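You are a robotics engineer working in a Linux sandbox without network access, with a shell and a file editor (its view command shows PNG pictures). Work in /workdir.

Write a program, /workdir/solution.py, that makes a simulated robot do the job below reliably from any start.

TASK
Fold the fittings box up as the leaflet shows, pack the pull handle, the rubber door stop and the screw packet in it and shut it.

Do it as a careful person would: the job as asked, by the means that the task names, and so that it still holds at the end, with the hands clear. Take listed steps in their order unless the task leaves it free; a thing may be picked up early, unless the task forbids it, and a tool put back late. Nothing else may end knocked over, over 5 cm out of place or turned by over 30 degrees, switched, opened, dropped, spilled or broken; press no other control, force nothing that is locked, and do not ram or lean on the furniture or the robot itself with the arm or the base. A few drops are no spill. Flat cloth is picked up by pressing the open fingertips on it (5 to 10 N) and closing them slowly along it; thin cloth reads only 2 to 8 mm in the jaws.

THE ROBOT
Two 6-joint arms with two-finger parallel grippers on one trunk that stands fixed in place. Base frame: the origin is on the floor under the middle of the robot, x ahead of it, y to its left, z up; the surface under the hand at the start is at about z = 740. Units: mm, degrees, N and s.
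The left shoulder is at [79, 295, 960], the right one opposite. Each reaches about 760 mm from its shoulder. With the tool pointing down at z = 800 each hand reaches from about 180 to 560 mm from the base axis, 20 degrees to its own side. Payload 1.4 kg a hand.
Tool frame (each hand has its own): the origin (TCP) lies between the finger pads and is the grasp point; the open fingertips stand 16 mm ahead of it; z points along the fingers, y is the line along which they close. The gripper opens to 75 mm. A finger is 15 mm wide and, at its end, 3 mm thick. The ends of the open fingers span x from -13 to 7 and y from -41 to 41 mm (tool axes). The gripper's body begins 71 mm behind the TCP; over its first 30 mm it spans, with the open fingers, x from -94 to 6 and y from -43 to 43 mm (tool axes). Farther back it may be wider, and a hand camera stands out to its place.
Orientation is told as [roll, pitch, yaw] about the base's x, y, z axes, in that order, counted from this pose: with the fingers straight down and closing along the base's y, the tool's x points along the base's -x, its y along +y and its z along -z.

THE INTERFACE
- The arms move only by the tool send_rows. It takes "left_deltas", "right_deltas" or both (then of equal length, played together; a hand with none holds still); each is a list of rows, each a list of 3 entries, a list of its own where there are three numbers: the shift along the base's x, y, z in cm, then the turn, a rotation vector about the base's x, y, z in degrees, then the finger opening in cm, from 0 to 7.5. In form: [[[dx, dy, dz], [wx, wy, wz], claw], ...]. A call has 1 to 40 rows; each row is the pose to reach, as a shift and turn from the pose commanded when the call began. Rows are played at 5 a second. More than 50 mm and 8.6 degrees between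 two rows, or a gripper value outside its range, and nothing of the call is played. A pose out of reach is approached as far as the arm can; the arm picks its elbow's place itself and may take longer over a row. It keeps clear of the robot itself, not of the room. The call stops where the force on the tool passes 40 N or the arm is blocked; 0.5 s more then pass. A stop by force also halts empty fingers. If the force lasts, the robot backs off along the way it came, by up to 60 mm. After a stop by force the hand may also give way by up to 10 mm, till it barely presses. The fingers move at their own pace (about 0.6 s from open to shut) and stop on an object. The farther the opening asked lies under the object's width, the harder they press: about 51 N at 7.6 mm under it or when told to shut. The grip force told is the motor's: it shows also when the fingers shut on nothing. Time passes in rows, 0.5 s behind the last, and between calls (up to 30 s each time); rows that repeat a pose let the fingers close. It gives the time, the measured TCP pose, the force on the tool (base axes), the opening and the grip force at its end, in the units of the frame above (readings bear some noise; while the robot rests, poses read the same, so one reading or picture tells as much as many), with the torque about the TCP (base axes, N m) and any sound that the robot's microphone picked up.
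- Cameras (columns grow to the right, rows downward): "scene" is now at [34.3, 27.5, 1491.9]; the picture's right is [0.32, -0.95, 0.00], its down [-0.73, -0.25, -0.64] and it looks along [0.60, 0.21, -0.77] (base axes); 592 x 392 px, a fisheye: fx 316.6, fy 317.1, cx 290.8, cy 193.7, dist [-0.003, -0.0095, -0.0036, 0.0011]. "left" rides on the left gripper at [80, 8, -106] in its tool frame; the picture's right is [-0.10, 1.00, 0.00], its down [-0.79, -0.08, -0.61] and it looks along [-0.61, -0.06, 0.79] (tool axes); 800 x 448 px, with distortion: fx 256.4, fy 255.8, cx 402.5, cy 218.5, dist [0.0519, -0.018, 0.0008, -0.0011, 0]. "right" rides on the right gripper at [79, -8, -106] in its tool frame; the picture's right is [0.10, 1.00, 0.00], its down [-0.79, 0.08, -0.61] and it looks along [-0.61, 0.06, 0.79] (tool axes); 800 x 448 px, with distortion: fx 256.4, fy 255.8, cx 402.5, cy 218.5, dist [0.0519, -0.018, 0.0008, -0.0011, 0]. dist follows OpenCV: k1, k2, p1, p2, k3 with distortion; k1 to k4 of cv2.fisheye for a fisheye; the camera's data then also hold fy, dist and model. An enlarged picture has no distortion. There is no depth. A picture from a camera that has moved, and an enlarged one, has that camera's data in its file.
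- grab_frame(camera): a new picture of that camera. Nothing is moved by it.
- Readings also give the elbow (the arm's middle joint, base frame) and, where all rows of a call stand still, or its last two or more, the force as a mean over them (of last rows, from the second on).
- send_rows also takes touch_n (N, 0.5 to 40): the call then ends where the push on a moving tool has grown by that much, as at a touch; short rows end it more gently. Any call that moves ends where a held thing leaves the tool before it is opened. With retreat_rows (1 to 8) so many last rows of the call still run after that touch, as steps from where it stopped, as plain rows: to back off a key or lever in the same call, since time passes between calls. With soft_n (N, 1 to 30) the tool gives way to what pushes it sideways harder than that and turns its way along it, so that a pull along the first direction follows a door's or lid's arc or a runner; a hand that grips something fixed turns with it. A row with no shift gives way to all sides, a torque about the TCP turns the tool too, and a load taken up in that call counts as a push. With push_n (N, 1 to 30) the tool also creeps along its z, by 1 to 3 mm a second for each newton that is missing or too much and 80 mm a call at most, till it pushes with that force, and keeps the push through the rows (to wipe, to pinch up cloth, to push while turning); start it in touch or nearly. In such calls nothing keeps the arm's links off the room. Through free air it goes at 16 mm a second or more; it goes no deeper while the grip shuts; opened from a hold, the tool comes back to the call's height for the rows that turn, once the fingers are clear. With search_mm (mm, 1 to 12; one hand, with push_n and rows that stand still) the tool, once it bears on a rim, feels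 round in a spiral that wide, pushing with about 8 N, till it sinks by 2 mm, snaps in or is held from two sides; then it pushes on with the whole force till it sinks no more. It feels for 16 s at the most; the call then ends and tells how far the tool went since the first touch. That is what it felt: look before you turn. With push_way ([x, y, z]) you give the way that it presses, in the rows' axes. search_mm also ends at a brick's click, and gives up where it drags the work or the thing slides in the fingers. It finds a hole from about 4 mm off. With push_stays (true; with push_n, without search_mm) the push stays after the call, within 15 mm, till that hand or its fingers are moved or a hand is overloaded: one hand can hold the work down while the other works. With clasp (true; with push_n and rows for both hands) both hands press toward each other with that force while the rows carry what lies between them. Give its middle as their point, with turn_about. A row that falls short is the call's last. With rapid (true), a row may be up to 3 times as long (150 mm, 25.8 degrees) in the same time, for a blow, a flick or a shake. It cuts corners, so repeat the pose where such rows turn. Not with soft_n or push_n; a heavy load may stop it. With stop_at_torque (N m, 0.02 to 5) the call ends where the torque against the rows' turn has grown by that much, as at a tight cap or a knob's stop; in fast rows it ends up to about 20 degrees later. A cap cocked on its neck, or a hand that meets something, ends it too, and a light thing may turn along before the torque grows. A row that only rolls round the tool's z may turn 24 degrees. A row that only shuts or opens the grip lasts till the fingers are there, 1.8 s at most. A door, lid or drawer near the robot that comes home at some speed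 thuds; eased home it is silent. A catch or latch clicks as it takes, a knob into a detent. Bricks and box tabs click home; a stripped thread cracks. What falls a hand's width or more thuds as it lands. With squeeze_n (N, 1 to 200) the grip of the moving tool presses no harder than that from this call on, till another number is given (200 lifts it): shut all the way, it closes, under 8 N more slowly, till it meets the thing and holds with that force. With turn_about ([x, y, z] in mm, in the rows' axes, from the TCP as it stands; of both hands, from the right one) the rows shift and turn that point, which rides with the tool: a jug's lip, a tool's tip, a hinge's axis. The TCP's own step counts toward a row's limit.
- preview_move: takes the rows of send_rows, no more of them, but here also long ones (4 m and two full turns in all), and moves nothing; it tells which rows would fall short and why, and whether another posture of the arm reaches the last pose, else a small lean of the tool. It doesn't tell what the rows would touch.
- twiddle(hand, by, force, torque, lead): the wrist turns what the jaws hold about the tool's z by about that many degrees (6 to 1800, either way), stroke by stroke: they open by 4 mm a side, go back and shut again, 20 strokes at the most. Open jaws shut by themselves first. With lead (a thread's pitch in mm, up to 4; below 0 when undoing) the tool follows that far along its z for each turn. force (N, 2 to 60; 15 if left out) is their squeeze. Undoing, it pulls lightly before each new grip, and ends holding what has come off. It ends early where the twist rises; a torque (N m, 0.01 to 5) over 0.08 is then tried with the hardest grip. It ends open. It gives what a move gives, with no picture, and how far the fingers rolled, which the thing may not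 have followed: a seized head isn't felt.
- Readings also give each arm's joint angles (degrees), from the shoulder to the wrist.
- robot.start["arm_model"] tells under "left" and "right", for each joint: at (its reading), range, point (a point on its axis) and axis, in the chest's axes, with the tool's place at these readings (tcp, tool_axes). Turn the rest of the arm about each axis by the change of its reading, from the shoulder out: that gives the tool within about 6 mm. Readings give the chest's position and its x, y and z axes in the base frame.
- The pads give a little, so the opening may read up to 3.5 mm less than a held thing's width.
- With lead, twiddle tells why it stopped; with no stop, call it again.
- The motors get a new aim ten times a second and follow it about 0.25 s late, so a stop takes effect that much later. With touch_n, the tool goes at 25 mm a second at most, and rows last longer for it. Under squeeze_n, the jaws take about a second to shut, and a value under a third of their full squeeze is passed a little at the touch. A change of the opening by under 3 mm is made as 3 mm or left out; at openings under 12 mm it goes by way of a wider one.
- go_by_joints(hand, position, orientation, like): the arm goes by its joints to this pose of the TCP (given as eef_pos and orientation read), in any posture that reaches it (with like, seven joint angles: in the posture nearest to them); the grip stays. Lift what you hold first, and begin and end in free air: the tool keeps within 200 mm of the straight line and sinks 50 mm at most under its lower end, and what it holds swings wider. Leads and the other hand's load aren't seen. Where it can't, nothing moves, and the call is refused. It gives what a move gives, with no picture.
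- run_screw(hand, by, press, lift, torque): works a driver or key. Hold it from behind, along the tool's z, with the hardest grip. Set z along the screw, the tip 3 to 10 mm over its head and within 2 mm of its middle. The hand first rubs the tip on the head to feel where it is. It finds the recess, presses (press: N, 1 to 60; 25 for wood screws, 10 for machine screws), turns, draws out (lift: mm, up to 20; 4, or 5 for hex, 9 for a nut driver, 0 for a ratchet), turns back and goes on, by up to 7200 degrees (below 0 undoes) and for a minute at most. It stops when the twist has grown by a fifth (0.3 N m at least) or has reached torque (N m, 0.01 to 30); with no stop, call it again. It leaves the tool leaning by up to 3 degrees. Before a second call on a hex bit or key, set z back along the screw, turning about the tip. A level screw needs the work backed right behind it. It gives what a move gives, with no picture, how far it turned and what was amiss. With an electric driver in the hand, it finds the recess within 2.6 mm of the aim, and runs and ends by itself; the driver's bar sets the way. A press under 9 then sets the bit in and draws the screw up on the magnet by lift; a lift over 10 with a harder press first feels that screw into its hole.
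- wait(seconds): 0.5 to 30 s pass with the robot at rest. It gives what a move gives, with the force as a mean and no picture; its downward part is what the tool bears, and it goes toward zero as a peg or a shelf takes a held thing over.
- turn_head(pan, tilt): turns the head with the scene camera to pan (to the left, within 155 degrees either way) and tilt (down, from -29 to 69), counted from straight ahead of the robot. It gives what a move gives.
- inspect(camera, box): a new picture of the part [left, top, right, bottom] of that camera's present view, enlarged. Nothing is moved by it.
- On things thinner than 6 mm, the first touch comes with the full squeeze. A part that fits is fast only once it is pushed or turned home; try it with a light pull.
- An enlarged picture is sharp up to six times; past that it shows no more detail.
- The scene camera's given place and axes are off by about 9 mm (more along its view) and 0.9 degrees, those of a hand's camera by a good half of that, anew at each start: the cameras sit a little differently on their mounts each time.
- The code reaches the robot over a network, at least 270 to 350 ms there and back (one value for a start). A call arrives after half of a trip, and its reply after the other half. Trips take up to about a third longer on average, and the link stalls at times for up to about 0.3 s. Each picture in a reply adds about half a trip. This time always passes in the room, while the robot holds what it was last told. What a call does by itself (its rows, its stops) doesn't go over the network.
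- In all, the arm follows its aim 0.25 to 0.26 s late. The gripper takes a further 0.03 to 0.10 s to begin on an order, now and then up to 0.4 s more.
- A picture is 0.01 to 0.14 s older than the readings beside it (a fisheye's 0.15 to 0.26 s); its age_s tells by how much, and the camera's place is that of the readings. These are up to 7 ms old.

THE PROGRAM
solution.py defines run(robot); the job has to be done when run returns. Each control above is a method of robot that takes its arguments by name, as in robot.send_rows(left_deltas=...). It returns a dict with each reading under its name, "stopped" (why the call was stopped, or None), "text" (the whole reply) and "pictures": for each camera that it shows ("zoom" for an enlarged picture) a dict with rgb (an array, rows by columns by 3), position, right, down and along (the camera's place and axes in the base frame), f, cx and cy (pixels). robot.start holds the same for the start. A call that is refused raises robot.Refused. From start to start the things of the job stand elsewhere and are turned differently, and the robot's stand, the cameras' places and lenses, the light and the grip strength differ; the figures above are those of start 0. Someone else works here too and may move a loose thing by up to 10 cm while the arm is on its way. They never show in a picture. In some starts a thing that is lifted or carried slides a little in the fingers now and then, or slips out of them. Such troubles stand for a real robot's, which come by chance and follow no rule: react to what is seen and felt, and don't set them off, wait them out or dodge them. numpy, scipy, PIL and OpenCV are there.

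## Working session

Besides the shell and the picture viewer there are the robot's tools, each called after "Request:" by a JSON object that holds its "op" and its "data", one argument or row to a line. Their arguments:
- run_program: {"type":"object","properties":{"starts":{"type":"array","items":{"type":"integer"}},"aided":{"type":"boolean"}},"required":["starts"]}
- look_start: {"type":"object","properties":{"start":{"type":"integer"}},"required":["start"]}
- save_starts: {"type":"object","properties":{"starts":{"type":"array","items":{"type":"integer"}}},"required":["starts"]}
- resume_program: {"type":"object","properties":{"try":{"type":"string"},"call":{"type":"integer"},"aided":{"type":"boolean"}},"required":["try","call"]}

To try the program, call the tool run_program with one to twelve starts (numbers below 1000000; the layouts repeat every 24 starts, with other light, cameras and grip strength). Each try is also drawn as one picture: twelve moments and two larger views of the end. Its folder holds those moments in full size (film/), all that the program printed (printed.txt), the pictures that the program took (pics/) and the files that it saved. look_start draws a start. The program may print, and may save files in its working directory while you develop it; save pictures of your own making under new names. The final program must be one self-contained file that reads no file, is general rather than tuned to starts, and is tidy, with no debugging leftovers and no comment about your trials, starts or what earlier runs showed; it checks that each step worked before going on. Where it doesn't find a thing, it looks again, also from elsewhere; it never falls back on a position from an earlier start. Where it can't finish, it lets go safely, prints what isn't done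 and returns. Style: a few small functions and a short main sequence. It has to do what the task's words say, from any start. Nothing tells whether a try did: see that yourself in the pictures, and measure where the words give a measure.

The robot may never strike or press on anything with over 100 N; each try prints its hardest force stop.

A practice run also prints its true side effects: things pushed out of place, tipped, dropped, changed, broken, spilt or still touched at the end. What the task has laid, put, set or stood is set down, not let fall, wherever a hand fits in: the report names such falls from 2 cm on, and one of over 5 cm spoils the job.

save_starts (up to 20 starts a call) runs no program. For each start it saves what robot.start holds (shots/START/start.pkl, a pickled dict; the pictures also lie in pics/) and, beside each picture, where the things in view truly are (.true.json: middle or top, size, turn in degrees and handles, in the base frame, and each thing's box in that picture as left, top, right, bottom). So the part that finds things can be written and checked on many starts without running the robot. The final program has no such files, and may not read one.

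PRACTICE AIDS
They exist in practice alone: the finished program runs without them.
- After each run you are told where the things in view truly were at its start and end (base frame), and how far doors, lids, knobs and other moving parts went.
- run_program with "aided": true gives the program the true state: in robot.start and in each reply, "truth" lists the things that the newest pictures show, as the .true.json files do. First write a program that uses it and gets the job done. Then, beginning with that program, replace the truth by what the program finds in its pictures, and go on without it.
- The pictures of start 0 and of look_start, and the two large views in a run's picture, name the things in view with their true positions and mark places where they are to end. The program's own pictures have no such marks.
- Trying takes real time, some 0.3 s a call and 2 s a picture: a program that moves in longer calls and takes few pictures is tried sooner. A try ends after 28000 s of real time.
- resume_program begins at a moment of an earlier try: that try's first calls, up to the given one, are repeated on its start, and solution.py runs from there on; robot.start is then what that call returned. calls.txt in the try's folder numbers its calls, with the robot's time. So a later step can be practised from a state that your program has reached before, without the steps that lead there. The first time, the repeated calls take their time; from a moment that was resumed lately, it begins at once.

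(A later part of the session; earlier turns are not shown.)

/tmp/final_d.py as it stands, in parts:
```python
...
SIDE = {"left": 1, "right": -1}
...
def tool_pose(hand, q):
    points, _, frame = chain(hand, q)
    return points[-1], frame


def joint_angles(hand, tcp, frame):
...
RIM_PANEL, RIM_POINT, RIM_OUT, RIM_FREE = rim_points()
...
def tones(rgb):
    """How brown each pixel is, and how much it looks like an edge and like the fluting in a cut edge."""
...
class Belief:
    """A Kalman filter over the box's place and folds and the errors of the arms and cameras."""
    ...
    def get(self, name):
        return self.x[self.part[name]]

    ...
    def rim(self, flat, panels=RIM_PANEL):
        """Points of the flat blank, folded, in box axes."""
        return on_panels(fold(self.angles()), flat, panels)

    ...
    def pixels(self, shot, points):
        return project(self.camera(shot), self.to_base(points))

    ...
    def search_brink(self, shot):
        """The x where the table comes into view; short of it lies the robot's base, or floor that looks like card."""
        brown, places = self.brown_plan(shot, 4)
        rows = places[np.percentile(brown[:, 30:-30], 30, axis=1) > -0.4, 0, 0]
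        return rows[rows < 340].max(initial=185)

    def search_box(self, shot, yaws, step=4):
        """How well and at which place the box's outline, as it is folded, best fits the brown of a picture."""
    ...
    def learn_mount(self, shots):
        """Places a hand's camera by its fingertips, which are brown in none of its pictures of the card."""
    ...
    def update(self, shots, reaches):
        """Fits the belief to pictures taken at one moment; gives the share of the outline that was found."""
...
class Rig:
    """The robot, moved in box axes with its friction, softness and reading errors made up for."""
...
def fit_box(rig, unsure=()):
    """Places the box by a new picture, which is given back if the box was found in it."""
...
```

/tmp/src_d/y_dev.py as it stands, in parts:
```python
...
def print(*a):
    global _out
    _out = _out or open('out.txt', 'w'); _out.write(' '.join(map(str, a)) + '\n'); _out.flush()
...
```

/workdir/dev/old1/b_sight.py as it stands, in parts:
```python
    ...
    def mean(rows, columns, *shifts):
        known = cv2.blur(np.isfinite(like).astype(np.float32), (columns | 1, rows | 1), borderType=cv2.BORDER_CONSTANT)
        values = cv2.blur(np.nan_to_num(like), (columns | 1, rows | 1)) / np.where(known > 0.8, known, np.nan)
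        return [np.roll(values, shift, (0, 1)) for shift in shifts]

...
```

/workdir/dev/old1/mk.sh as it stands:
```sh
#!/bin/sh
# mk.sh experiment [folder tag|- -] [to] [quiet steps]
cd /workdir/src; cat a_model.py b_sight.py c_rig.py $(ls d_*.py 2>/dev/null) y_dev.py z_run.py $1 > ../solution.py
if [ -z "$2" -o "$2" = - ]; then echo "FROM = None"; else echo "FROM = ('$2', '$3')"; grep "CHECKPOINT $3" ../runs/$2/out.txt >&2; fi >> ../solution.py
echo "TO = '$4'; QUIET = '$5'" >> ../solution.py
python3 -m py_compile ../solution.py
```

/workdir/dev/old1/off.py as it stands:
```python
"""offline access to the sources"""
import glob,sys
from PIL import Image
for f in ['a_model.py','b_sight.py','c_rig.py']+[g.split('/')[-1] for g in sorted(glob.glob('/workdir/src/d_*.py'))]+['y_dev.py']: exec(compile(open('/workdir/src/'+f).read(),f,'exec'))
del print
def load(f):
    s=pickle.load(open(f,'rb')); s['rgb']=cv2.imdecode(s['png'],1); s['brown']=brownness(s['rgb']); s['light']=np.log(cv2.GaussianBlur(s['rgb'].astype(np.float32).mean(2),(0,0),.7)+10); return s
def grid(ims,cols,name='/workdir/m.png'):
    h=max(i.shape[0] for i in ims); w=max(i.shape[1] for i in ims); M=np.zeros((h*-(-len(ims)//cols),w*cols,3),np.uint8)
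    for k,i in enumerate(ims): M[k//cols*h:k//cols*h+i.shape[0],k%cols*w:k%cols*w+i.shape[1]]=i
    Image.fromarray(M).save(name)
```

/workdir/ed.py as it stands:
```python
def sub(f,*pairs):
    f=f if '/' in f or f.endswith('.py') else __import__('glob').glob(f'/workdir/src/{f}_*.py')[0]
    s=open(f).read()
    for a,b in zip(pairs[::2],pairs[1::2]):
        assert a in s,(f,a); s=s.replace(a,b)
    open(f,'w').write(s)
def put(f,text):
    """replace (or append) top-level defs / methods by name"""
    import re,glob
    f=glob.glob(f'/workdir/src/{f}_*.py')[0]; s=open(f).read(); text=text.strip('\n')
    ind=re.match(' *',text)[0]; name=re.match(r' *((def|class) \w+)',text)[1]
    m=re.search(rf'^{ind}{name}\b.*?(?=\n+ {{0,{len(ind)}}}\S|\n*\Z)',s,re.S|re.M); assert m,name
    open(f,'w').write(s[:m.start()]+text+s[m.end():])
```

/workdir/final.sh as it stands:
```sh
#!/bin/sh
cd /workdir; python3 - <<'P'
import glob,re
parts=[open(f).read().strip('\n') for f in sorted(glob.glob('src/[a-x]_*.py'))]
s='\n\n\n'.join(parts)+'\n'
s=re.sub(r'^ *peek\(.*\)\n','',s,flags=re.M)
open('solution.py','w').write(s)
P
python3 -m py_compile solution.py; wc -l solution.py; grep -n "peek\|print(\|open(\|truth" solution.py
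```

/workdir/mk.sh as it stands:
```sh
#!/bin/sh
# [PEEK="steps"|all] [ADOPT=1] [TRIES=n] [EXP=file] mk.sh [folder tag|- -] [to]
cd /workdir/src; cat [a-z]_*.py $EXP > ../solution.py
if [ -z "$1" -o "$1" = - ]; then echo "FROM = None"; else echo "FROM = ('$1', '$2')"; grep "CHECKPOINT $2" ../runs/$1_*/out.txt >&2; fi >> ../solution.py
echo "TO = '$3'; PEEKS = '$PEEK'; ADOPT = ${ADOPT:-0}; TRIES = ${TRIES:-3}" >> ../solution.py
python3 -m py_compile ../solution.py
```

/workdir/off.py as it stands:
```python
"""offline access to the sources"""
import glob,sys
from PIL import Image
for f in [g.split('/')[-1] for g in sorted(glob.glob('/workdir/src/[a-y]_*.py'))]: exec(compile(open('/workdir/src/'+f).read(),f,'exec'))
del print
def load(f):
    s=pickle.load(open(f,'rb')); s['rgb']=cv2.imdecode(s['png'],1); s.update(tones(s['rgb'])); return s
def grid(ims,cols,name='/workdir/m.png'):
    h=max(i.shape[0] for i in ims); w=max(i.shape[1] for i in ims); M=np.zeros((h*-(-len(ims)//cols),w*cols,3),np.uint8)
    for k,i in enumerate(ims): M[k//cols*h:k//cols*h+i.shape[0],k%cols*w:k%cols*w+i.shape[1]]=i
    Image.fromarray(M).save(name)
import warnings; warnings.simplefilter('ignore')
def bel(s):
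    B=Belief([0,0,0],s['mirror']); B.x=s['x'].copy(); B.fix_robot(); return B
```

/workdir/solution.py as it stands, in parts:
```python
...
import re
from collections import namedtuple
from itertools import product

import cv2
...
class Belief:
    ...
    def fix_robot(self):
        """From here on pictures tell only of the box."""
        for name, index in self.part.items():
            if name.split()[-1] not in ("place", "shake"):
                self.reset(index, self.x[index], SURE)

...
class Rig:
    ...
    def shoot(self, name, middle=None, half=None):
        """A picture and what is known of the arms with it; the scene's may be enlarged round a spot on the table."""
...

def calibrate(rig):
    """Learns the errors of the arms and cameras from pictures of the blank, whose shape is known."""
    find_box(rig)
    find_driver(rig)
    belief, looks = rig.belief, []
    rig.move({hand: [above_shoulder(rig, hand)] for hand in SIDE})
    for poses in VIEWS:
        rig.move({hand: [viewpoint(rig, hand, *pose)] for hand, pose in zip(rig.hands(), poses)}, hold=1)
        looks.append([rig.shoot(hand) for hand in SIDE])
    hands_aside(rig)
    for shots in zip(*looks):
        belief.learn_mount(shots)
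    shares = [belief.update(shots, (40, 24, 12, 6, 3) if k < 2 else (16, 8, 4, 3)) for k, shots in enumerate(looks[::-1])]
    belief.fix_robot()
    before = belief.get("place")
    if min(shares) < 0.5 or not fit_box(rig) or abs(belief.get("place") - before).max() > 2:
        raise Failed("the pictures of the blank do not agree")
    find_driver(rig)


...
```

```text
truly, at the start (base frame, mm): fittings box middle [442.0, -135.0, 741.0], turned 19.0 degrees; pull handle middle [642.0, 202.0, 750.0], turned 2.0 degrees; fittings box inside top [441.0, -134.0, 743.0], turned 19.0 degrees; rubber door stop middle [462.0, 342.0, 750.0], turned -117.0 degrees; screw packet middle [674.0, -352.0, 750.0], turned -164.0 degrees; fittings box lid flap middle [348.0, 138.0, 741.0], turned to 0.0 degrees (shut 90.0, open 0.0); fittings box lid middle [378.0, 51.0, 741.0], turned to -0.0 degrees (shut 90.0, open 0.0); fittings box left side middle [322.0, -176.0, 741.0], turned to 0.0 degrees (shut 90.0, open 0.0); fittings box left lid wing middle [267.0, 16.0, 741.0], turned to 0.0 degrees (shut 90.0, open 0.0); fittings box left back ear middle [290.0, -81.0, 741.0], turned to 0.0 degrees (shut 90.0, open 0.0); fittings box left front ear middle [356.0, -273.0, 741.0], turned to -0.0 degrees (shut 90.0, open 0.0); fittings box right lid wing middle [486.0, 92.0, 741.0], turned to 0.0 degrees (shut 90.0, open 0.0); fittings box back wall middle [409.0, -40.0, 741.0], turned to -0.0 degrees (shut 90.0, open 0.0); fittings box front wall middle [475.0, -231.0, 741.0], turned to -0.0 degrees (shut 90.0, open 0.0); fittings box wall top middle [484.0, -258.0, 741.0], turned to -0.0 degrees (shut 90.0, open 0.0); fittings box right back ear middle [528.0, 1.0, 741.0], turned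 to 0.0 degrees (shut 90.0, open 0.0)
truly, at the end (base frame, mm): fittings box middle [399.0, -106.0, 741.0], turned -1.0 degrees; rubber door stop middle [338.0, -116.0, 753.0], turned -119.0 degrees; hanger screw middle [470.0, 478.0, 762.0], turned 0.0 degrees; hanger screw middle [470.0, 453.0, 762.0], turned 0.0 degrees; hanger screw middle [470.0, 503.0, 762.0], turned 0.0 degrees; hanger screw middle [470.0, 528.0, 762.0], turned 0.0 degrees; screw block middle [470.0, 490.0, 750.0], turned -90.0 degrees; electric cross screwdriver middle [584.0, 470.0, 899.0], turned -90.0 degrees; way bar (green end pushed in: it drives in; red: o middle [579.0, 470.0, 848.0], slid to 5.0 (shut -5.0, open 5.0); fittings box wall top middle [398.0, -180.0, 791.0], turned to 88.1 degrees (shut 90.0, open 0.0); nylon wheel middle [400.0, 730.0, 745.0], turned -90.0 degrees; fittings box front wall middle [398.0, -183.0, 766.0], turned to 89.4 degrees (shut 90.0, open 0.0); fittings box inner wall middle [398.0, -176.0, 767.0], turned to 91.0 degrees (shut 90.0, open 0.0); electric cross screwdriver shaft middle [585.0, 470.0, 795.0], turned to -0.0 degrees (shut 0.0, open 360.0); fittings box lid flap middle [398.0, -171.0, 764.0], turned to 84.6 degrees (shut 90.0, open 0.0); tool block middle [585.0, 470.0, 775.0], turned -90.0 degrees
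truly, parts that move: fittings box lid flap turns from 90 (shut) to 0 (open) degrees: 0 at the start, 0 to 107.1 on the way, 84.6 at the end; fittings box lid turns from 90 (shut) to 0 (open) degrees: -0 at the start, -0 to 95 on the way, 95 at the end; fittings box left side turns from 90 (shut) to 0 (open) degrees: 0 at the start, 0 to 135.8 on the way, 89.7 at the end; fittings box left lid wing turns from 90 (shut) to 0 (open) degrees: 0 at the start, 0 to 171 on the way, 89.1 at the end; fittings box left back ear turns from 90 (shut) to 0 (open) degrees: 0 at the start, -2.3 to 164.8 on the way, 89.6 at the end; fittings box left front ear turns from 90 (shut) to 0 (open) degrees: -0 at the start, -2.3 to 138.5 on the way, 89.6 at the end; fittings box right lid wing turns from 90 (shut) to 0 (open) degrees: 0 at the start, 0 to 172 on the way, 90.4 at the end; fittings box back wall turns from 90 (shut) to 0 (open) degrees: -0 at the start, -0.1 to 90.5 on the way, 87.6 at the end

start 274: the program ran to its end; ended at 1015 s after 359 calls; force stops 0; side effects: none; picture: runs/096_start274/film.png
truly, at the start (base frame, mm): fittings box middle [383.0, -77.0, 741.0], turned -162.0 degrees; pull handle middle [435.0, 369.0, 750.0], turned -20.0 degrees; fittings box inside top [384.0, -78.0, 743.0], turned -162.0 degrees; rubber door stop middle [229.0, 414.0, 750.0], turned 108.0 degrees; screw packet middle [755.0, -298.0, 750.0], turned 87.0 degrees; fittings box right side middle [263.0, -115.0, 741.0], turned to 0.0 degrees (shut 90.0, open 0.0); fittings box front wall middle [352.0, 20.0, 741.0], turned to -0.0 degrees (shut 90.0, open 0.0); fittings box right front ear middle [232.0, -17.0, 741.0], turned to -0.0 degrees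 (shut 90.0, open 0.0); fittings box back wall middle [414.0, -173.0, 741.0], turned to -0.0 degrees (shut 90.0, open 0.0); fittings box right back ear middle [294.0, -211.0, 741.0], turned to 0.0 degrees (shut 90.0, open 0.0); fittings box wall top middle [344.0, 46.0, 741.0], turned to -0.0 degrees (shut 90.0, open 0.0); fittings box inner wall middle [336.0, 73.0, 741.0], turned to -0.0 degrees (shut 90.0, open 0.0); fittings box left side middle [503.0, -38.0, 741.0], turned to 0.0 degrees (shut 90.0, open 0.0); fittings box left front ear middle [472.0, 59.0, 741.0], turned to -0.0 degrees (shut 90.0, open 0.0); fittings box lid middle [443.0, -265.0, 741.0], turned to 0.0 degrees (shut 90.0, open 0.0); fittings box left back ear middle [534.0, -134.0, 741.0], turned to 0.0 degrees (shut 90.0, open 0.0)
truly, at the end (base frame, mm): fittings box middle [405.0, 83.0, 741.0], turned -179.0 degrees; pull handle middle [401.0, 47.0, 753.0], turned 1.0 degrees; rubber door stop middle [343.0, 99.0, 753.0], turned -8.0 degrees; electric cross screwdriver middle [484.0, 520.0, 899.0], turned -90.0 degrees; hanger screw middle [370.0, 503.0, 762.0], turned 0.0 degrees; hanger screw middle [370.0, 528.0, 762.0], turned 0.0 degrees; hanger screw middle [370.0, 553.0, 762.0], turned 0.0 degrees; way bar (green end pushed in: it drives in; red: o middle [479.0, 520.0, 848.0], slid to 5.0 (shut -5.0, open 5.0); hanger screw middle [370.0, 578.0, 762.0], turned 0.0 degrees; screw block middle [370.0, 540.0, 750.0], turned -90.0 degrees; hub cap middle [300.0, 655.0, 745.0], turned 0.0 degrees; electric cross screwdriver shaft middle [485.0, 520.0, 795.0], turned to -0.0 degrees (shut 0.0, open 360.0); tool block middle [485.0, 520.0, 775.0], turned -90.0 degrees; fittings box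 wall top middle [404.0, 156.0, 791.0], turned to 88.1 degrees (shut 90.0, open 0.0); fittings box front wall middle [404.0, 160.0, 766.0], turned to 89.4 degrees (shut 90.0, open 0.0); fittings box inner wall middle [404.0, 153.0, 767.0], turned to 91.0 degrees (shut 90.0, open 0.0)
truly, parts that move: fittings box right side turns from 90 (shut) to 0 (open) degrees: 0 at the start, 0 to 135.4 on the way, 89.7 at the end; fittings box front wall turns from 90 (shut) to 0 (open) degrees: -0 at the start, -0.1 to 92 on the way, 89.4 at the end; fittings box right front ear turns from 90 (shut) to 0 (open) degrees: -0 at the start, -2 to 141.7 on the way, 89.6 at the end; fittings box back wall turns from 90 (shut) to 0 (open) degrees: -0 at the start, -0.1 to 90.6 on the way, 87.6 at the end; fittings box right back ear turns from 90 (shut) to 0 (open) degrees: 0 at the start, -2 to 169.3 on the way, 89.6 at the end; fittings box wall top turns from 90 (shut) to 0 (open) degrees: -0 at the start, -0.1 to 97.4 on the way, 88.1 at the end; fittings box inner wall turns from 90 (shut) to 0 (open) degrees: -0 at the start, -0.1 to 106.6 on the way, 91 at the end; fittings box left side turns from 90 (shut) to 0 (open) degrees: 0 at the start, 0 to 134.5 on the way, 89.7 at the end

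start 277: the program ran to its end; ended at 891 s after 322 calls; force stops 0; side effects: none; picture: runs/096_start277/film.png
truly, at the start (base frame, mm): fittings box middle [411.0, -31.0, 741.0], turned 157.0 degrees; pull handle middle [513.0, 295.0, 750.0], turned 158.0 degrees; fittings box inside top [410.0, -32.0, 743.0], turned 157.0 degrees; rubber door stop middle [498.0, 194.0, 750.0], turned 140.0 degrees; screw packet middle [404.0, -429.0, 750.0], turned 107.0 degrees; electric cross screwdriver middle [484.0, 420.0, 899.0], turned -90.0 degrees; fittings box back wall middle [371.0, -124.0, 741.0], turned to -0.0 degrees (shut 90.0, open 0.0); fittings box right back ear middle [255.0, -74.0, 741.0], turned to 0.0 degrees (shut 90.0, open 0.0); fittings box lid middle [333.0, -212.0, 741.0], turned to 0.0 degrees (shut 90.0, open 0.0); fittings box right lid wing middle [226.0, -170.0, 741.0], turned to 0.0 degrees (shut 90.0, open 0.0); hanger screw middle [370.0, 453.0, 762.0], turned 0.0 degrees; hanger screw middle [370.0, 478.0, 762.0], turned 0.0 degrees; hanger screw middle [370.0, 428.0, 762.0], turned 0.0 degrees; hanger screw middle [370.0, 403.0, 762.0], turned 0.0 degrees; way bar (green end pushed in: it drives in; red: o middle [479.0, 420.0, 848.0], slid to 5.0 (shut -5.0, open 5.0); hub cap middle [300.0, 555.0, 745.0], turned 0.0 degrees
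truly, at the end (base frame, mm): fittings box middle [402.0, 81.0, 741.0], turned -178.0 degrees; pull handle middle [398.0, 44.0, 753.0], turned -178.0 degrees; rubber door stop middle [336.0, 96.0, 753.0], turned 172.0 degrees; screw packet middle [420.0, 95.0, 753.0], turned -176.0 degrees; hanger screw middle [370.0, 478.0, 762.0], turned 0.0 degrees; hanger screw middle [370.0, 453.0, 762.0], turned 0.0 degrees; hanger screw middle [370.0, 428.0, 762.0], turned 0.0 degrees; electric cross screwdriver middle [484.0, 420.0, 899.0], turned -90.0 degrees; hanger screw middle [370.0, 403.0, 762.0], turned 0.0 degrees; screw block middle [370.0, 440.0, 750.0], turned -90.0 degrees; hub cap middle [300.0, 610.0, 745.0], turned 0.0 degrees; way bar (green end pushed in: it drives in; red: o middle [479.0, 420.0, 848.0], slid to 5.0 (shut -5.0, open 5.0); nylon wheel middle [300.0, 680.0, 745.0], turned -90.0 degrees; electric cross screwdriver shaft middle [485.0, 420.0, 795.0], turned to -0.0 degrees (shut 0.0, open 360.0); tool block middle [485.0, 420.0, 775.0], turned -90.0 degrees; nylon wheel middle [300.0, 755.0, 745.0], turned -90.0 degrees
truly, parts that move: fittings box back wall turns from 90 (shut) to 0 (open) degrees: -0 at the start, -0.1 to 90.5 on the way, 87.6 at the end; fittings box right back ear turns from 90 (shut) to 0 (open) degrees: 0 at the start, -6.3 to 163.1 on the way, 89.6 at the end; fittings box lid turns from 90 (shut) to 0 (open) degrees: 0 at the start, -0.1 to 95.1 on the way, 95.1 at the end; fittings box right lid wing turns from 90 (shut) to 0 (open) degrees: 0 at the start, 0 to 170.5 on the way, 88.3 at the end; way bar (green end pushed in: it drives in; red: o slides from -5 (shut) to 5 (open) mm: 5 at the start, 5 to 5 on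 the way, 5 at the end; fittings box lid flap turns from 90 (shut) to 0 (open) degrees: 0 at the start, 0 to 108.5 on the way, 84.6 at the end; fittings box left lid wing turns from 90 (shut) to 0 (open) degrees: 0 at the start, 0 to 172 on the way, 90.8 at the end; fittings box wall top turns from 90 (shut) to 0 (open) degrees: -0 at the start, -0.2 to 87.9 on the way, 86.6 at the end
```

```bash
cd /workdir && cat ends.py && python3 ends.py 096 && python3 -c "
from PIL import Image; print(Image.open('m.png').size)"
```

```text
"""ends.py run... : for each try, the program's own picture after packing and its last one"""
import glob,sys,cv2,numpy as np,json
from PIL import Image
ims=[]
for d in sorted(sum((glob.glob(f'runs/{r}_start*') for r in sys.argv[1:]),[])):
    Z=sorted(glob.glob(d+'/pics/*_zoom.png')); print(d[5:],open(d+'/printed.txt').read()[-300:].strip() or '-',end='; ')
    for f in Z[-2:]:
        im=np.array(Image.open(f).convert('RGB')); c=json.load(open(f[:-3]+'json')); b=im[...,0].astype(int)-im[...,2]
        P=lambda p:(lambda r:np.array([c['cx']+c['f']*r@c['right']/(r@c['along']),c['cy']+c['f']*r@c['down']/(r@c['along'])]))(np.subtract(p,c['position']))
        m=-1 if int(d.split('start')[1])%24 in (2,3,4,10,13,15,16,18,21) else 1
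        x,y=P((400,-85*m,765)); h=int(c['f']*150/850)
        t=cv2.resize(cv2.getRectSubPix(im,(2*h,2*h),(float(x),float(y))),(230,230),interpolation=cv2.INTER_AREA); cv2.putText(t,d.split('start')[1],(3,16),0,.55,(255,255,0),2); ims.append(t)
ims+=[ims[0]*0]*(-len(ims)%6)
Image.fromarray(np.vstack([np.hstack(ims[k:k+6]) for k in range(0,len(ims),6)])).save('m.png')
096_start254 -; 096_start255 -; 096_start256 -; 096_start258 -; 096_start259 -; 096_start260 -; 096_start261 Not done from 'calibrate' on: the pictures of the blank do not agree; 096_start262 -; 096_start263 -; 096_start271 -; 096_start274 -; 096_start277 -; (1380, 920)
```

View /workdir/m.png

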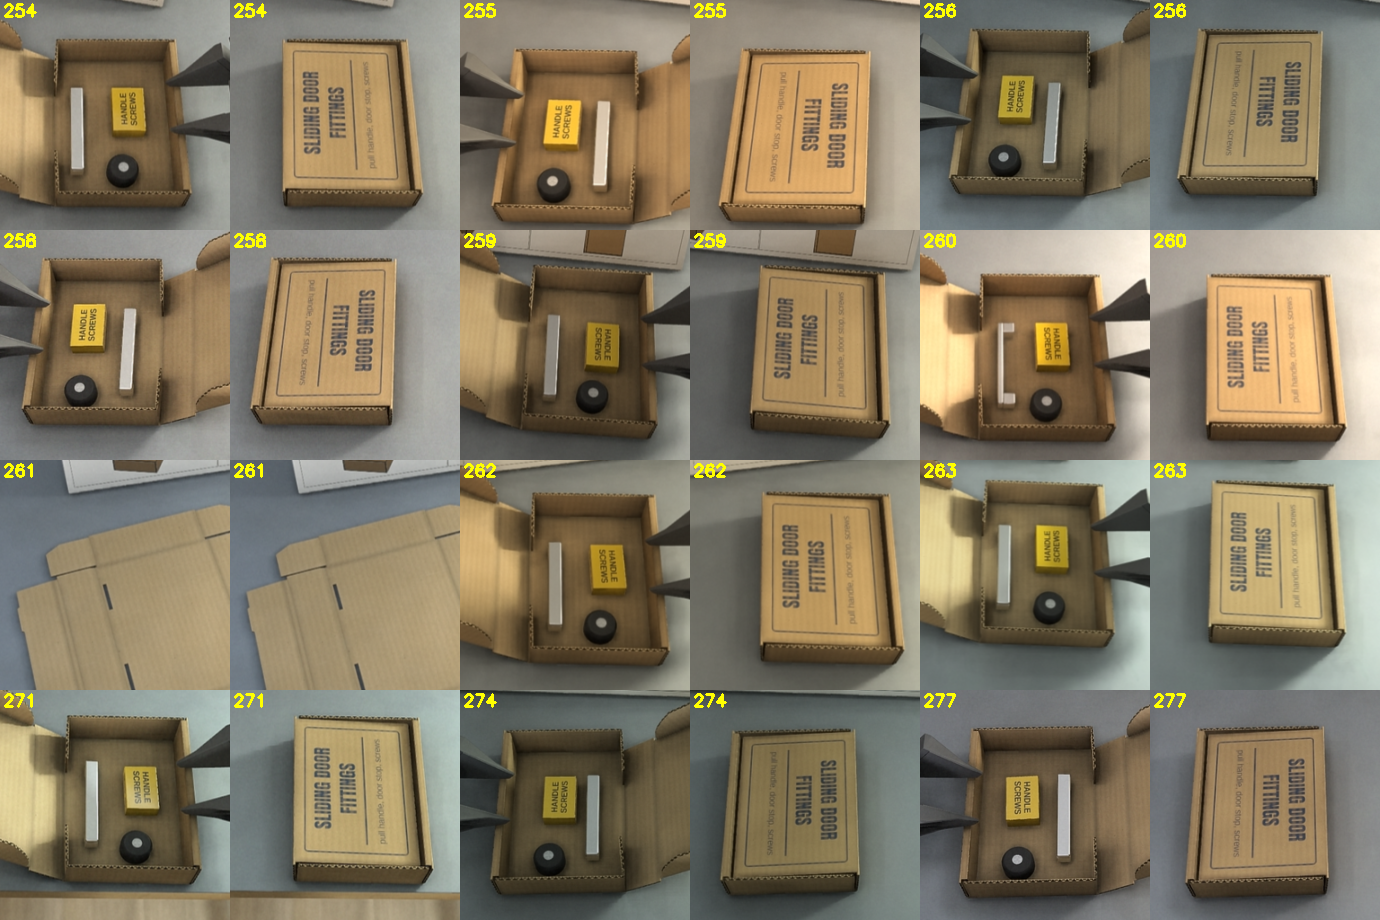

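```bash
cd /workdir && ls runs/096_start261/pics | grep png | tr '\n' ' ' | sed 's/.png//g; s/[0-9]*_\(left\|right\) //g'; TRIES=1 ./mk.sh - - calibrate; cat cal.py | head -30
```

```text
000_scene 004_scene 005_zoom 034_scene 035_zoom 064_scene 065_zoom """cal.py run : redo the calibration offline and draw it"""
from off import *
r=sys.argv[1]; S=[load(f) for f in sorted(glob.glob(f'runs/{r}/shots/*.pkl')) if int(f[-7:-4])<=25]
ov=S[0]; sc,pl,m=max((*Belief((0,0,0),m).search_box(ov,range(-90,90,5)),m) for m in (1,-1))
rig=Rig.__new__(Rig); B=rig.belief=Belief(pl,m,Belief((0,0,0),1).search_brink(ov)); rig.shoot=lambda *a:S[1]; fit_box(rig)
print(sc,B.brink,B.get('place'),SHARE); H=[s for s in S if s['name']!='scene']; looks=list(zip(H[::2],H[1::2]))
for sh in zip(*looks): B.learn_mount(sh)
def draw(s):
    im=s['rgb'].copy(); P=B.rim(RIM_POINT)
    for p,x in zip(B.pixels(s,P),B.to_base(P)[:,0]): cv2.circle(im,tuple(np.int32(p*16)),22,(0,255,0) if x>B.brink+15 else (255,0,0),-1,cv2.LINE_AA,4)
    return cv2.resize(im,(400,224),interpolation=cv2.INTER_AREA)
ims=[]
for k,sh in enumerate(looks[::-1]): print(round(B.update(list(sh),(40,24,12,6,3) if k<2 else (16,8,4,3)),2),[s['sought'] for s in sh]); ims+=[draw(s) for s in sh]
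grid([draw(ov)]+[ims[int(k)] for k in sys.argv[2:]],3)
```

Request:
{"op": "run_program", "data": {
  "starts": [261],
  "aided": true
}}

```text
start 261: the program ran to its end; ended at 55 s after 25 calls; force stops 0; side effects: none; picture: runs/097_start261/film.png
truly, at the start (base frame, mm): fittings box middle [351.0, 10.0, 741.0], turned -163.0 degrees; pull handle middle [398.0, 366.0, 750.0], turned -40.0 degrees; fittings box inside top [351.0, 9.0, 743.0], turned -163.0 degrees; rubber door stop middle [573.0, 356.0, 750.0], turned 89.0 degrees; screw packet middle [567.0, -317.0, 750.0], turned -9.0 degrees; fittings box back wall middle [380.0, -87.0, 741.0], turned to -0.0 degrees (shut 90.0, open 0.0); fittings box right back ear middle [259.0, -122.0, 741.0], turned to 0.0 degrees (shut 90.0, open 0.0); fittings box right side middle [230.0, -26.0, 741.0], turned to 0.0 degrees (shut 90.0, open 0.0); fittings box lid middle [408.0, -179.0, 741.0], turned to 0.0 degrees (shut 90.0, open 0.0); fittings box right lid wing middle [298.0, -215.0, 741.0], turned to 0.0 degrees (shut 90.0, open 0.0); electric cross screwdriver middle [434.0, 520.0, 899.0], turned -90.0 degrees; fittings box inner wall middle [306.0, 160.0, 741.0], turned to -0.0 degrees (shut 90.0, open 0.0); fittings box left front ear middle [442.0, 145.0, 741.0], turned to -0.0 degrees (shut 90.0, open 0.0); way bar (green end pushed in: it drives in; red: o middle [429.0, 520.0, 848.0], slid to 5.0 (shut -5.0, open 5.0); fittings box wall top middle [314.0, 134.0, 741.0], turned to -0.0 degrees (shut 90.0, open 0.0); fittings box front wall middle [322.0, 107.0, 741.0], turned to -0.0 degrees (shut 90.0, open 0.0)
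truly, at the end (base frame, mm): fittings box middle [351.0, 10.0, 741.0], turned -163.0 degrees; pull handle middle [398.0, 366.0, 750.0], turned -40.0 degrees; fittings box inside top [351.0, 9.0, 743.0], turned -163.0 degrees; rubber door stop middle [573.0, 356.0, 750.0], turned 89.0 degrees; screw packet middle [567.0, -317.0, 750.0], turned -9.0 degrees; electric cross screwdriver middle [434.0, 520.0, 899.0], turned -90.0 degrees; screw block middle [320.0, 540.0, 750.0], turned -90.0 degrees; hub cap middle [250.0, 655.0, 745.0], turned 0.0 degrees; tool block middle [435.0, 520.0, 775.0], turned -90.0 degrees; hub cap middle [250.0, 710.0, 745.0], turned 0.0 degrees; fittings box right lid wing middle [298.0, -215.0, 741.0], turned to 0.0 degrees (shut 90.0, open 0.0); fittings box lid flap middle [434.0, -266.0, 741.0], turned to 0.0 degrees (shut 90.0, open 0.0); fittings box inner wall middle [306.0, 160.0, 741.0], turned to -0.0 degrees (shut 90.0, open 0.0); fittings box lid middle [408.0, -179.0, 741.0], turned to 0.0 degrees (shut 90.0, open 0.0); fittings box right back ear middle [259.0, -122.0, 741.0], turned to 0.0 degrees (shut 90.0, open 0.0); fittings box wall top middle [314.0, 134.0, 741.0], turned to -0.0 degrees (shut 90.0, open 0.0)
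truly, parts that move: fittings box back wall turns from 90 (shut) to 0 (open) degrees: -0 at the start, -0 to -0 on the way, -0 at the end; fittings box right back ear turns from 90 (shut) to 0 (open) degrees: 0 at the start, 0 to 0 on the way, 0 at the end; fittings box right side turns from 90 (shut) to 0 (open) degrees: 0 at the start, 0 to 0 on the way, 0 at the end; fittings box lid turns from 90 (shut) to 0 (open) degrees: 0 at the start, 0 to 0 on the way, 0 at the end; fittings box right lid wing turns from 90 (shut) to 0 (open) degrees: 0 at the start, 0 to 0 on the way, 0 at the end; fittings box inner wall turns from 90 (shut) to 0 (open) degrees: -0 at the start, -0 to -0 on the way, -0 at the end; fittings box left front ear turns from 90 (shut) to 0 (open) degrees: -0 at the start, -0 to -0 on the way, -0 at the end; way bar (green end pushed in: it drives in; red: o slides from -5 (shut) to 5 (open) mm: 5 at the start, 5 to 5 on the way, 5 at the end
```

```bash
cd /workdir && grep -E "FAIL|shares|GAVE|CHECK" runs/097_start261/out.txt; ls runs/097_start261/shots | tr '\n' ' '
```

```text
shares [1.0, 1.0, 1.0, 0.99, 0.98, 0.91, 0.91, 0.89, 0.94, 1.0, 1.0, 1.0] [ 3.2 -6.1 -1.8] [446.6 514.    0. ]
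CHECKPOINT calibrate 25 t=52
003.pkl 004.pkl 007.pkl 008.pkl 010.pkl 011.pkl 013.pkl 014.pkl 016.pkl 017.pkl 019.pkl 020.pkl 022.pkl 023.pkl 025.pkl 
```

```bash
cd /workdir && cat > cal2.py <<'P'
"""calibration replayed on an unaided try's own pictures"""
from off import *
REF=[load(f) for f in sorted(glob.glob('runs/097_start261/shots/*.pkl'))]
def pic(f):
    c=json.load(open(f[:-3]+'json')); s={k:np.array(v) if isinstance(v,list) and k!='dist' else v for k,v in c.items()}
    s['rgb']=np.array(Image.open(f).convert('RGB')); s['axes']=np.array([s[k] for k in('right','down','along')]); s.update(tones(s['rgb'])); return s
def shots_of(run,k=0):
    F=sorted(glob.glob(f'runs/{run}/pics/*.png'))[3+14*k:][:14]; S=[]
    for f,r in zip(F,REF):
        s=pic(f); s.update(name=r['name'],joints=dict(r['joints']),gaps=r['gaps']); h=r['name']; assert h in f or 'zoom' in f
        if h in SIDE:
            q,w=r['joints'][h]; p,R=tool_pose(h,q); R2=Rotation.from_matrix(s['axes'].T@r['axes']@R).as_matrix()
            s['joints'][h]=(joint_angles(h,s['position']-R2@R.T@(r['position']-p),R2),w)
        S.append(s)
    for a,b in zip(S[2::2],S[3::2]): a['joints']['right']=b['joints']['right']; b['joints']['left']=a['joints']['left']
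    return S
def begin(S):
    ov=S[0]; sc,pl,m=max((*Belief((0,0,0),m).search_box(ov,range(-90,90,5)),m) for m in (1,-1))
    rig=Rig.__new__(Rig); B=rig.belief=Belief(pl,m,Belief((0,0,0),1).search_brink(ov)); rig.shoot=lambda *a:S[1]; fit_box(rig)
    looks=list(zip(S[2::2],S[3::2]))
    for sh in zip(*looks): B.learn_mount(sh)
    return B,looks
def draw(B,s):
    im=s['rgb'].copy(); P=B.rim(RIM_POINT)
    for p in B.pixels(s,P): cv2.circle(im,tuple(np.int32(p*16)),26,(0,255,0),-1,cv2.LINE_AA,4)
    return cv2.resize(im,(500,280),interpolation=cv2.INTER_AREA)
if __name__=='__main__':
  for S in (REF[:14],shots_of('096_start261',0)):
    B,looks=begin(S); print(B.brink,B.get('place'),B.get('left mount'),B.get('right mount')); ims=[draw(B,s) for s in looks[-1]]
    for k,sh in enumerate(looks[::-1]):
        print(round(B.update(list(sh),(40,24,12,6,3) if k<2 else (16,8,4,3)),2),[int(s['sought']) for s in sh],end=' ')
        if k==0: ims+=[draw(B,s) for s in sh]
    print(B.get('place'),B.get('left offset'),B.get('right offset'))
  grid(ims,2)
P
python3 cal2.py
```

```text
185.0 [354.1  15.2  16.7] [ 4.7 -4.8 -4.5  0.1  0.1  0.4] [ 8.6 -0.   4.9 -0.   0.2 -0. ]
0.99 [127, 165] 0.98 [82, 77] 0.91 [103, 156] 0.91 [127, 95] 0.89 [165, 152] 0.94 [142, 140] [354.2   4.   15.2] [-1.8 -0.9  0.6 -3.2 -1.9 -0.6] [-1.   0.8 -0.3  0.9  0.4 -3.6]
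185.0 [354.1  15.2  16.7] [ 4.7 -4.8 -4.5  0.1  0.1  0.4] [ 8.6 -0.   4.9 -0.   0.2 -0. ]
0.88 [108, 166] 0.86 [74, 78] 0.7 [105, 144] 0.41 [124, 96] 0.65 [151, 146] 0.64 [136, 138] [349.3  17.9  16.3] [-4.7  1.9 -2.9  4.3 -6.2 -5.2] [ 1.2  1.6 -1.   1.1  0.2 -2.6]
```

View /workdir/m.png

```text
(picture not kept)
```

```bash
cd /workdir && nproc && cat > cal3.py <<'P'
from cal2 import *
import copy, multiprocessing as mp
def job(a):
    B0,looks=begin(shots_of(*a)); o=[]; t=time.process_time()
    for j in (5,4,3,2,1,0):
        B=copy.deepcopy(B0); sh=[B.update(list(s),(40,24,12,6,3) if k<2 else (16,8,4,3)) for k,s in enumerate(looks[j::-1]+looks[:j:-1])]
        o.append((np.mean(sh),min(sh),B.get('place')))
    b=max(o,key=lambda v:v[0])
    return f"{a[0][-3:]} "+' '.join(f'{100*v[0]:.0f}' for v in o)+f" min{100*b[1]:.0f} d{abs(b[2]-o[0][2]).max():.1f} {time.process_time()-t:.0f}s"
runs=[(d[5:],0) for r in ('081','086','087','096') for d in sorted(glob.glob(f'runs/{r}_start*'))]+[('096_start261',1),('096_start261',2)]
def safe(a):
    try: return job(a)
    except Exception as e: return f'{a} {e!r}'
cv2.setNumThreads(0)
with mp.Pool(4) as p: print(' | '.join(p.map(safe,runs)))
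P
OMP_NUM_THREADS=1 OPENBLAS_NUM_THREADS=1 timeout 560 python3 cal3.py
```

```text
2
102 91 91 92 91 91 91 min83 d3.2 12s | 107 92 67 89 92 92 92 min80 d0.1 11s | 109 94 94 94 94 94 94 min91 d0.2 12s | 112 93 94 94 94 93 93 min88 d0.2 12s | 113 91 90 90 91 91 91 min80 d0.7 11s | 240 91 91 91 91 91 92 min80 d0.1 12s | 241 94 93 93 93 94 93 min88 d0.0 12s | 242 94 90 91 92 93 94 min84 d0.2 11s | 243 72 87 59 87 87 87 min81 d7.2 12s | 244 93 94 93 93 93 93 min84 d0.1 12s | 245 93 94 93 93 93 93 min88 d0.2 11s | 246 92 93 93 93 92 93 min85 d5.3 12s | 247 92 90 77 92 92 92 min85 d0.0 12s | 248 92 92 92 92 92 92 min88 d0.0 12s | 249 92 91 92 92 91 90 min85 d0.2 12s | 250 89 90 90 88 90 89 min85 d0.2 12s | 251 91 91 91 91 91 91 min80 d0.0 12s | 252 91 91 91 91 91 91 min78 d0.4 12s | 253 94 94 93 93 94 94 min90 d0.0 12s | 257 92 92 91 92 93 92 min80 d0.1 12s | 254 93 93 93 93 93 93 min88 d0.0 12s | 255 94 94 94 94 94 94 min86 d0.3 12s | 256 92 92 93 92 92 92 min86 d1.4 12s | 258 91 90 90 91 90 91 min74 d0.5 12s | 259 92 92 91 92 91 90 min82 d0.4 12s | 260 93 92 91 93 93 93 min87 d0.0 12s | 261 69 93 94 94 94 94 min89 d14.7 12s | 262 90 90 90 90 90 90 min71 d5.5 12s | 263 95 95 62 94 95 95 min91 d0.1 12s | 271 90 90 90 89 91 90 min82 d0.5 12s | 274 88 89 89 88 89 89 min84 d1.9 12s | 277 93 93 93 93 93 93 min89 d0.2 12s | 261 69 93 93 94 94 92 min88 d14.0 12s | 261 69 93 94 94 94 93 min90 d14.3 12s
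```

```bash
cd /workdir && python3 - <<'P'
from ed import *
sub('a','''from collections import namedtuple
''','''from collections import namedtuple
from copy import deepcopy
''')
sub('d','''def calibrate(rig):''','''def fit_views(belief, views):
    """The shares of the outline that are found in the hands' views, and the belief fitted to them.

    A fit that its first view leads astray is begun anew from the next view."""
    fits = []
    for first in range(len(views)):
        fitted = deepcopy(belief)
        shares = [fitted.update(shots, (40, 24, 12, 6, 3) if k < 2 else (16, 8, 4, 3))
                  for k, shots in enumerate(views[first:] + views[:first])]
        fits.append((shares, fitted))
        if np.mean(shares) > 0.86:
            break
    return max(fits, key=lambda fit: sum(fit[0]))


def calibrate(rig):''',
'''    belief, looks = rig.belief, []
''','''    views = []
''','''        looks.append([rig.shoot(hand) for hand in SIDE])''','''        views.append([rig.shoot(hand) for hand in SIDE])''',
'''    for shots in zip(*looks):
        belief.learn_mount(shots)
    shares = [belief.update(shots, (40, 24, 12, 6, 3) if k < 2 else (16, 8, 4, 3)) for k, shots in enumerate(looks[::-1])]
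    belief.fix_robot()
    before = belief.get("place")
    if min(shares) < 0.5 or not fit_box(rig) or abs(belief.get("place") - before).max() > 2:''','''    for shots in zip(*views):
        rig.belief.learn_mount(shots)
    shares, rig.belief = fit_views(rig.belief, views[::-1])
    rig.belief.fix_robot()
    before = rig.belief.get("place")
    if min(shares) < 0.5 or not fit_box(rig) or abs(rig.belief.get("place") - before).max() > 2:''')
P
python3 - <<'P'
from cal2 import *
for r in ('096_start261','086_start243','096_start254'):
    B,looks=begin(shots_of(r)); sh,B=fit_views(B,[list(l) for l in looks[::-1]]); print(r,np.round(sh,2).tolist(),B.get('place'))
P
./final.sh && cp solution.py /tmp/final_e.py && rm -rf /tmp/src_e && cp -r src /tmp/src_e
```

```text
096_start261 [0.97, 0.89, 0.91, 0.9, 0.94, 0.99] [353.8   3.5  15.2]
086_start243 [0.97, 0.87, 0.85, 0.8, 0.87, 0.85] [ 425.2 -105.6   10.8]
096_start254 [0.99, 0.94, 0.92, 0.88, 0.93, 0.94] [430.1 -18.9 -22.9]
1684 solution.py
1683:        print(f"Not done from '{step.__name__}' on: {trouble}")
```

Request:
{"op": "run_program", "data": {
  "starts": [261,285]
}}

```text
start 261: the program ran to its end; ended at 915 s after 337 calls; force stops 0; side effects: none; picture: runs/098_start261/film.png
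truly, at the start (base frame, mm): fittings box middle [351.0, 10.0, 741.0], turned -163.0 degrees; pull handle middle [398.0, 366.0, 750.0], turned -40.0 degrees; fittings box inside top [351.0, 9.0, 743.0], turned -163.0 degrees; rubber door stop middle [573.0, 356.0, 750.0], turned 89.0 degrees; screw packet middle [567.0, -317.0, 750.0], turned -9.0 degrees; fittings box back wall middle [380.0, -87.0, 741.0], turned to -0.0 degrees (shut 90.0, open 0.0); fittings box right back ear middle [259.0, -122.0, 741.0], turned to 0.0 degrees (shut 90.0, open 0.0); fittings box right side middle [230.0, -26.0, 741.0], turned to 0.0 degrees (shut 90.0, open 0.0); fittings box lid middle [408.0, -179.0, 741.0], turned to 0.0 degrees (shut 90.0, open 0.0); fittings box right lid wing middle [298.0, -215.0, 741.0], turned to 0.0 degrees (shut 90.0, open 0.0); electric cross screwdriver middle [434.0, 520.0, 899.0], turned -90.0 degrees; fittings box inner wall middle [306.0, 160.0, 741.0], turned to -0.0 degrees (shut 90.0, open 0.0); fittings box left front ear middle [442.0, 145.0, 741.0], turned to -0.0 degrees (shut 90.0, open 0.0); way bar (green end pushed in: it drives in; red: o middle [429.0, 520.0, 848.0], slid to 5.0 (shut -5.0, open 5.0); fittings box wall top middle [314.0, 134.0, 741.0], turned to -0.0 degrees (shut 90.0, open 0.0); fittings box front wall middle [322.0, 107.0, 741.0], turned to -0.0 degrees (shut 90.0, open 0.0)
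truly, at the end (base frame, mm): fittings box middle [388.0, 97.0, 741.0], turned -178.0 degrees; rubber door stop middle [329.0, 114.0, 753.0], turned 89.0 degrees; electric cross screwdriver middle [434.0, 520.0, 899.0], turned -90.0 degrees; screw block middle [320.0, 540.0, 750.0], turned -90.0 degrees; hub cap middle [250.0, 655.0, 745.0], turned 0.0 degrees; tool block middle [435.0, 520.0, 775.0], turned -90.0 degrees; hub cap middle [250.0, 710.0, 745.0], turned 0.0 degrees; fittings box wall top middle [386.0, 171.0, 791.0], turned to 88.4 degrees (shut 90.0, open 0.0); fittings box front wall middle [385.0, 174.0, 766.0], turned to 89.4 degrees (shut 90.0, open 0.0); fittings box inner wall middle [386.0, 167.0, 767.0], turned to 90.8 degrees (shut 90.0, open 0.0); fittings box lid flap middle [386.0, 162.0, 764.0], turned to 84.7 degrees (shut 90.0, open 0.0)
truly, parts that move: fittings box back wall turns from 90 (shut) to 0 (open) degrees: -0 at the start, -0.1 to 90.6 on the way, 87.9 at the end; fittings box right back ear turns from 90 (shut) to 0 (open) degrees: 0 at the start, -1.3 to 167.1 on the way, 90 at the end; fittings box right side turns from 90 (shut) to 0 (open) degrees: 0 at the start, 0 to 135.2 on the way, 89.7 at the end; fittings box lid turns from 90 (shut) to 0 (open) degrees: 0 at the start, -0.3 to 95 on the way, 95 at the end; fittings box right lid wing turns from 90 (shut) to 0 (open) degrees: 0 at the start, 0 to 169.9 on the way, 88.5 at the end; fittings box inner wall turns from 90 (shut) to 0 (open) degrees: -0 at the start, -0 to 107.5 on the way, 90.8 at the end; fittings box left front ear turns from 90 (shut) to 0 (open) degrees: -0 at the start, -5.6 to 138.4 on the way, 89.6 at the end; way bar (green end pushed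 in: it drives in; red: o slides from -5 (shut) to 5 (open) mm: 5 at the start, 5 to 5 on the way, 5 at the end

start 285: the program ran to its end; ended at 884 s after 322 calls; force stops 0; side effects: none; picture: runs/098_start285/film.png
truly, at the start (base frame, mm): fittings box middle [351.0, 10.0, 741.0], turned -163.0 degrees; pull handle middle [398.0, 366.0, 750.0], turned -40.0 degrees; fittings box inside top [351.0, 9.0, 743.0], turned -163.0 degrees; rubber door stop middle [573.0, 356.0, 750.0], turned 89.0 degrees; screw packet middle [567.0, -317.0, 750.0], turned -9.0 degrees; fittings box right back ear middle [259.0, -122.0, 741.0], turned to 0.0 degrees (shut 90.0, open 0.0); fittings box right side middle [230.0, -26.0, 741.0], turned to 0.0 degrees (shut 90.0, open 0.0); fittings box back wall middle [380.0, -87.0, 741.0], turned to -0.0 degrees (shut 90.0, open 0.0); fittings box right lid wing middle [298.0, -215.0, 741.0], turned to 0.0 degrees (shut 90.0, open 0.0); fittings box inner wall middle [306.0, 160.0, 741.0], turned to -0.0 degrees (shut 90.0, open 0.0); fittings box right front ear middle [201.0, 72.0, 741.0], turned to -0.0 degrees (shut 90.0, open 0.0); fittings box wall top middle [314.0, 134.0, 741.0], turned to -0.0 degrees (shut 90.0, open 0.0); fittings box lid middle [408.0, -179.0, 741.0], turned to 0.0 degrees (shut 90.0, open 0.0); fittings box front wall middle [322.0, 107.0, 741.0], turned to -0.0 degrees (shut 90.0, open 0.0); fittings box left front ear middle [442.0, 145.0, 741.0], turned to -0.0 degrees (shut 90.0, open 0.0); electric cross screwdriver middle [434.0, 520.0, 899.0], turned -90.0 degrees
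truly, at the end (base frame, mm): fittings box middle [394.0, 109.0, 741.0], turned -176.0 degrees; rubber door stop middle [330.0, 122.0, 753.0], turned 92.0 degrees; electric cross screwdriver middle [434.0, 520.0, 899.0], turned -90.0 degrees; screw block middle [320.0, 540.0, 750.0], turned -90.0 degrees; hub cap middle [250.0, 655.0, 745.0], turned 0.0 degrees; tool block middle [435.0, 520.0, 775.0], turned -90.0 degrees; fittings box wall top middle [388.0, 182.0, 791.0], turned to 87.8 degrees (shut 90.0, open 0.0); fittings box front wall middle [388.0, 185.0, 766.0], turned to 89.4 degrees (shut 90.0, open 0.0); fittings box inner wall middle [389.0, 178.0, 767.0], turned to 91.4 degrees (shut 90.0, open 0.0); fittings box lid flap middle [389.0, 174.0, 764.0], turned to 84.9 degrees (shut 90.0, open 0.0)
truly, parts that move: fittings box right back ear turns from 90 (shut) to 0 (open) degrees: 0 at the start, -1.4 to 162.3 on the way, 89.5 at the end; fittings box right side turns from 90 (shut) to 0 (open) degrees: 0 at the start, 0 to 135.3 on the way, 89.6 at the end; fittings box back wall turns from 90 (shut) to 0 (open) degrees: -0 at the start, -0.1 to 90.5 on the way, 87.6 at the end; fittings box right lid wing turns from 90 (shut) to 0 (open) degrees: 0 at the start, 0 to 168.1 on the way, 88.8 at the end; fittings box inner wall turns from 90 (shut) to 0 (open) degrees: -0 at the start, -0 to 108.2 on the way, 91.4 at the end; fittings box right front ear turns from 90 (shut) to 0 (open) degrees: -0 at the start, -1.4 to 141.1 on the way, 89.6 at the end; fittings box wall top turns from 90 (shut) to 0 (open) degrees: -0 at the start, -0 to 91.9 on the way, 87.8 at the end; fittings box lid turns from 90 (shut) to 0 (open) degrees: 0 at the start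, -0.3 to 94.8 on the way, 94.8 at the end
```

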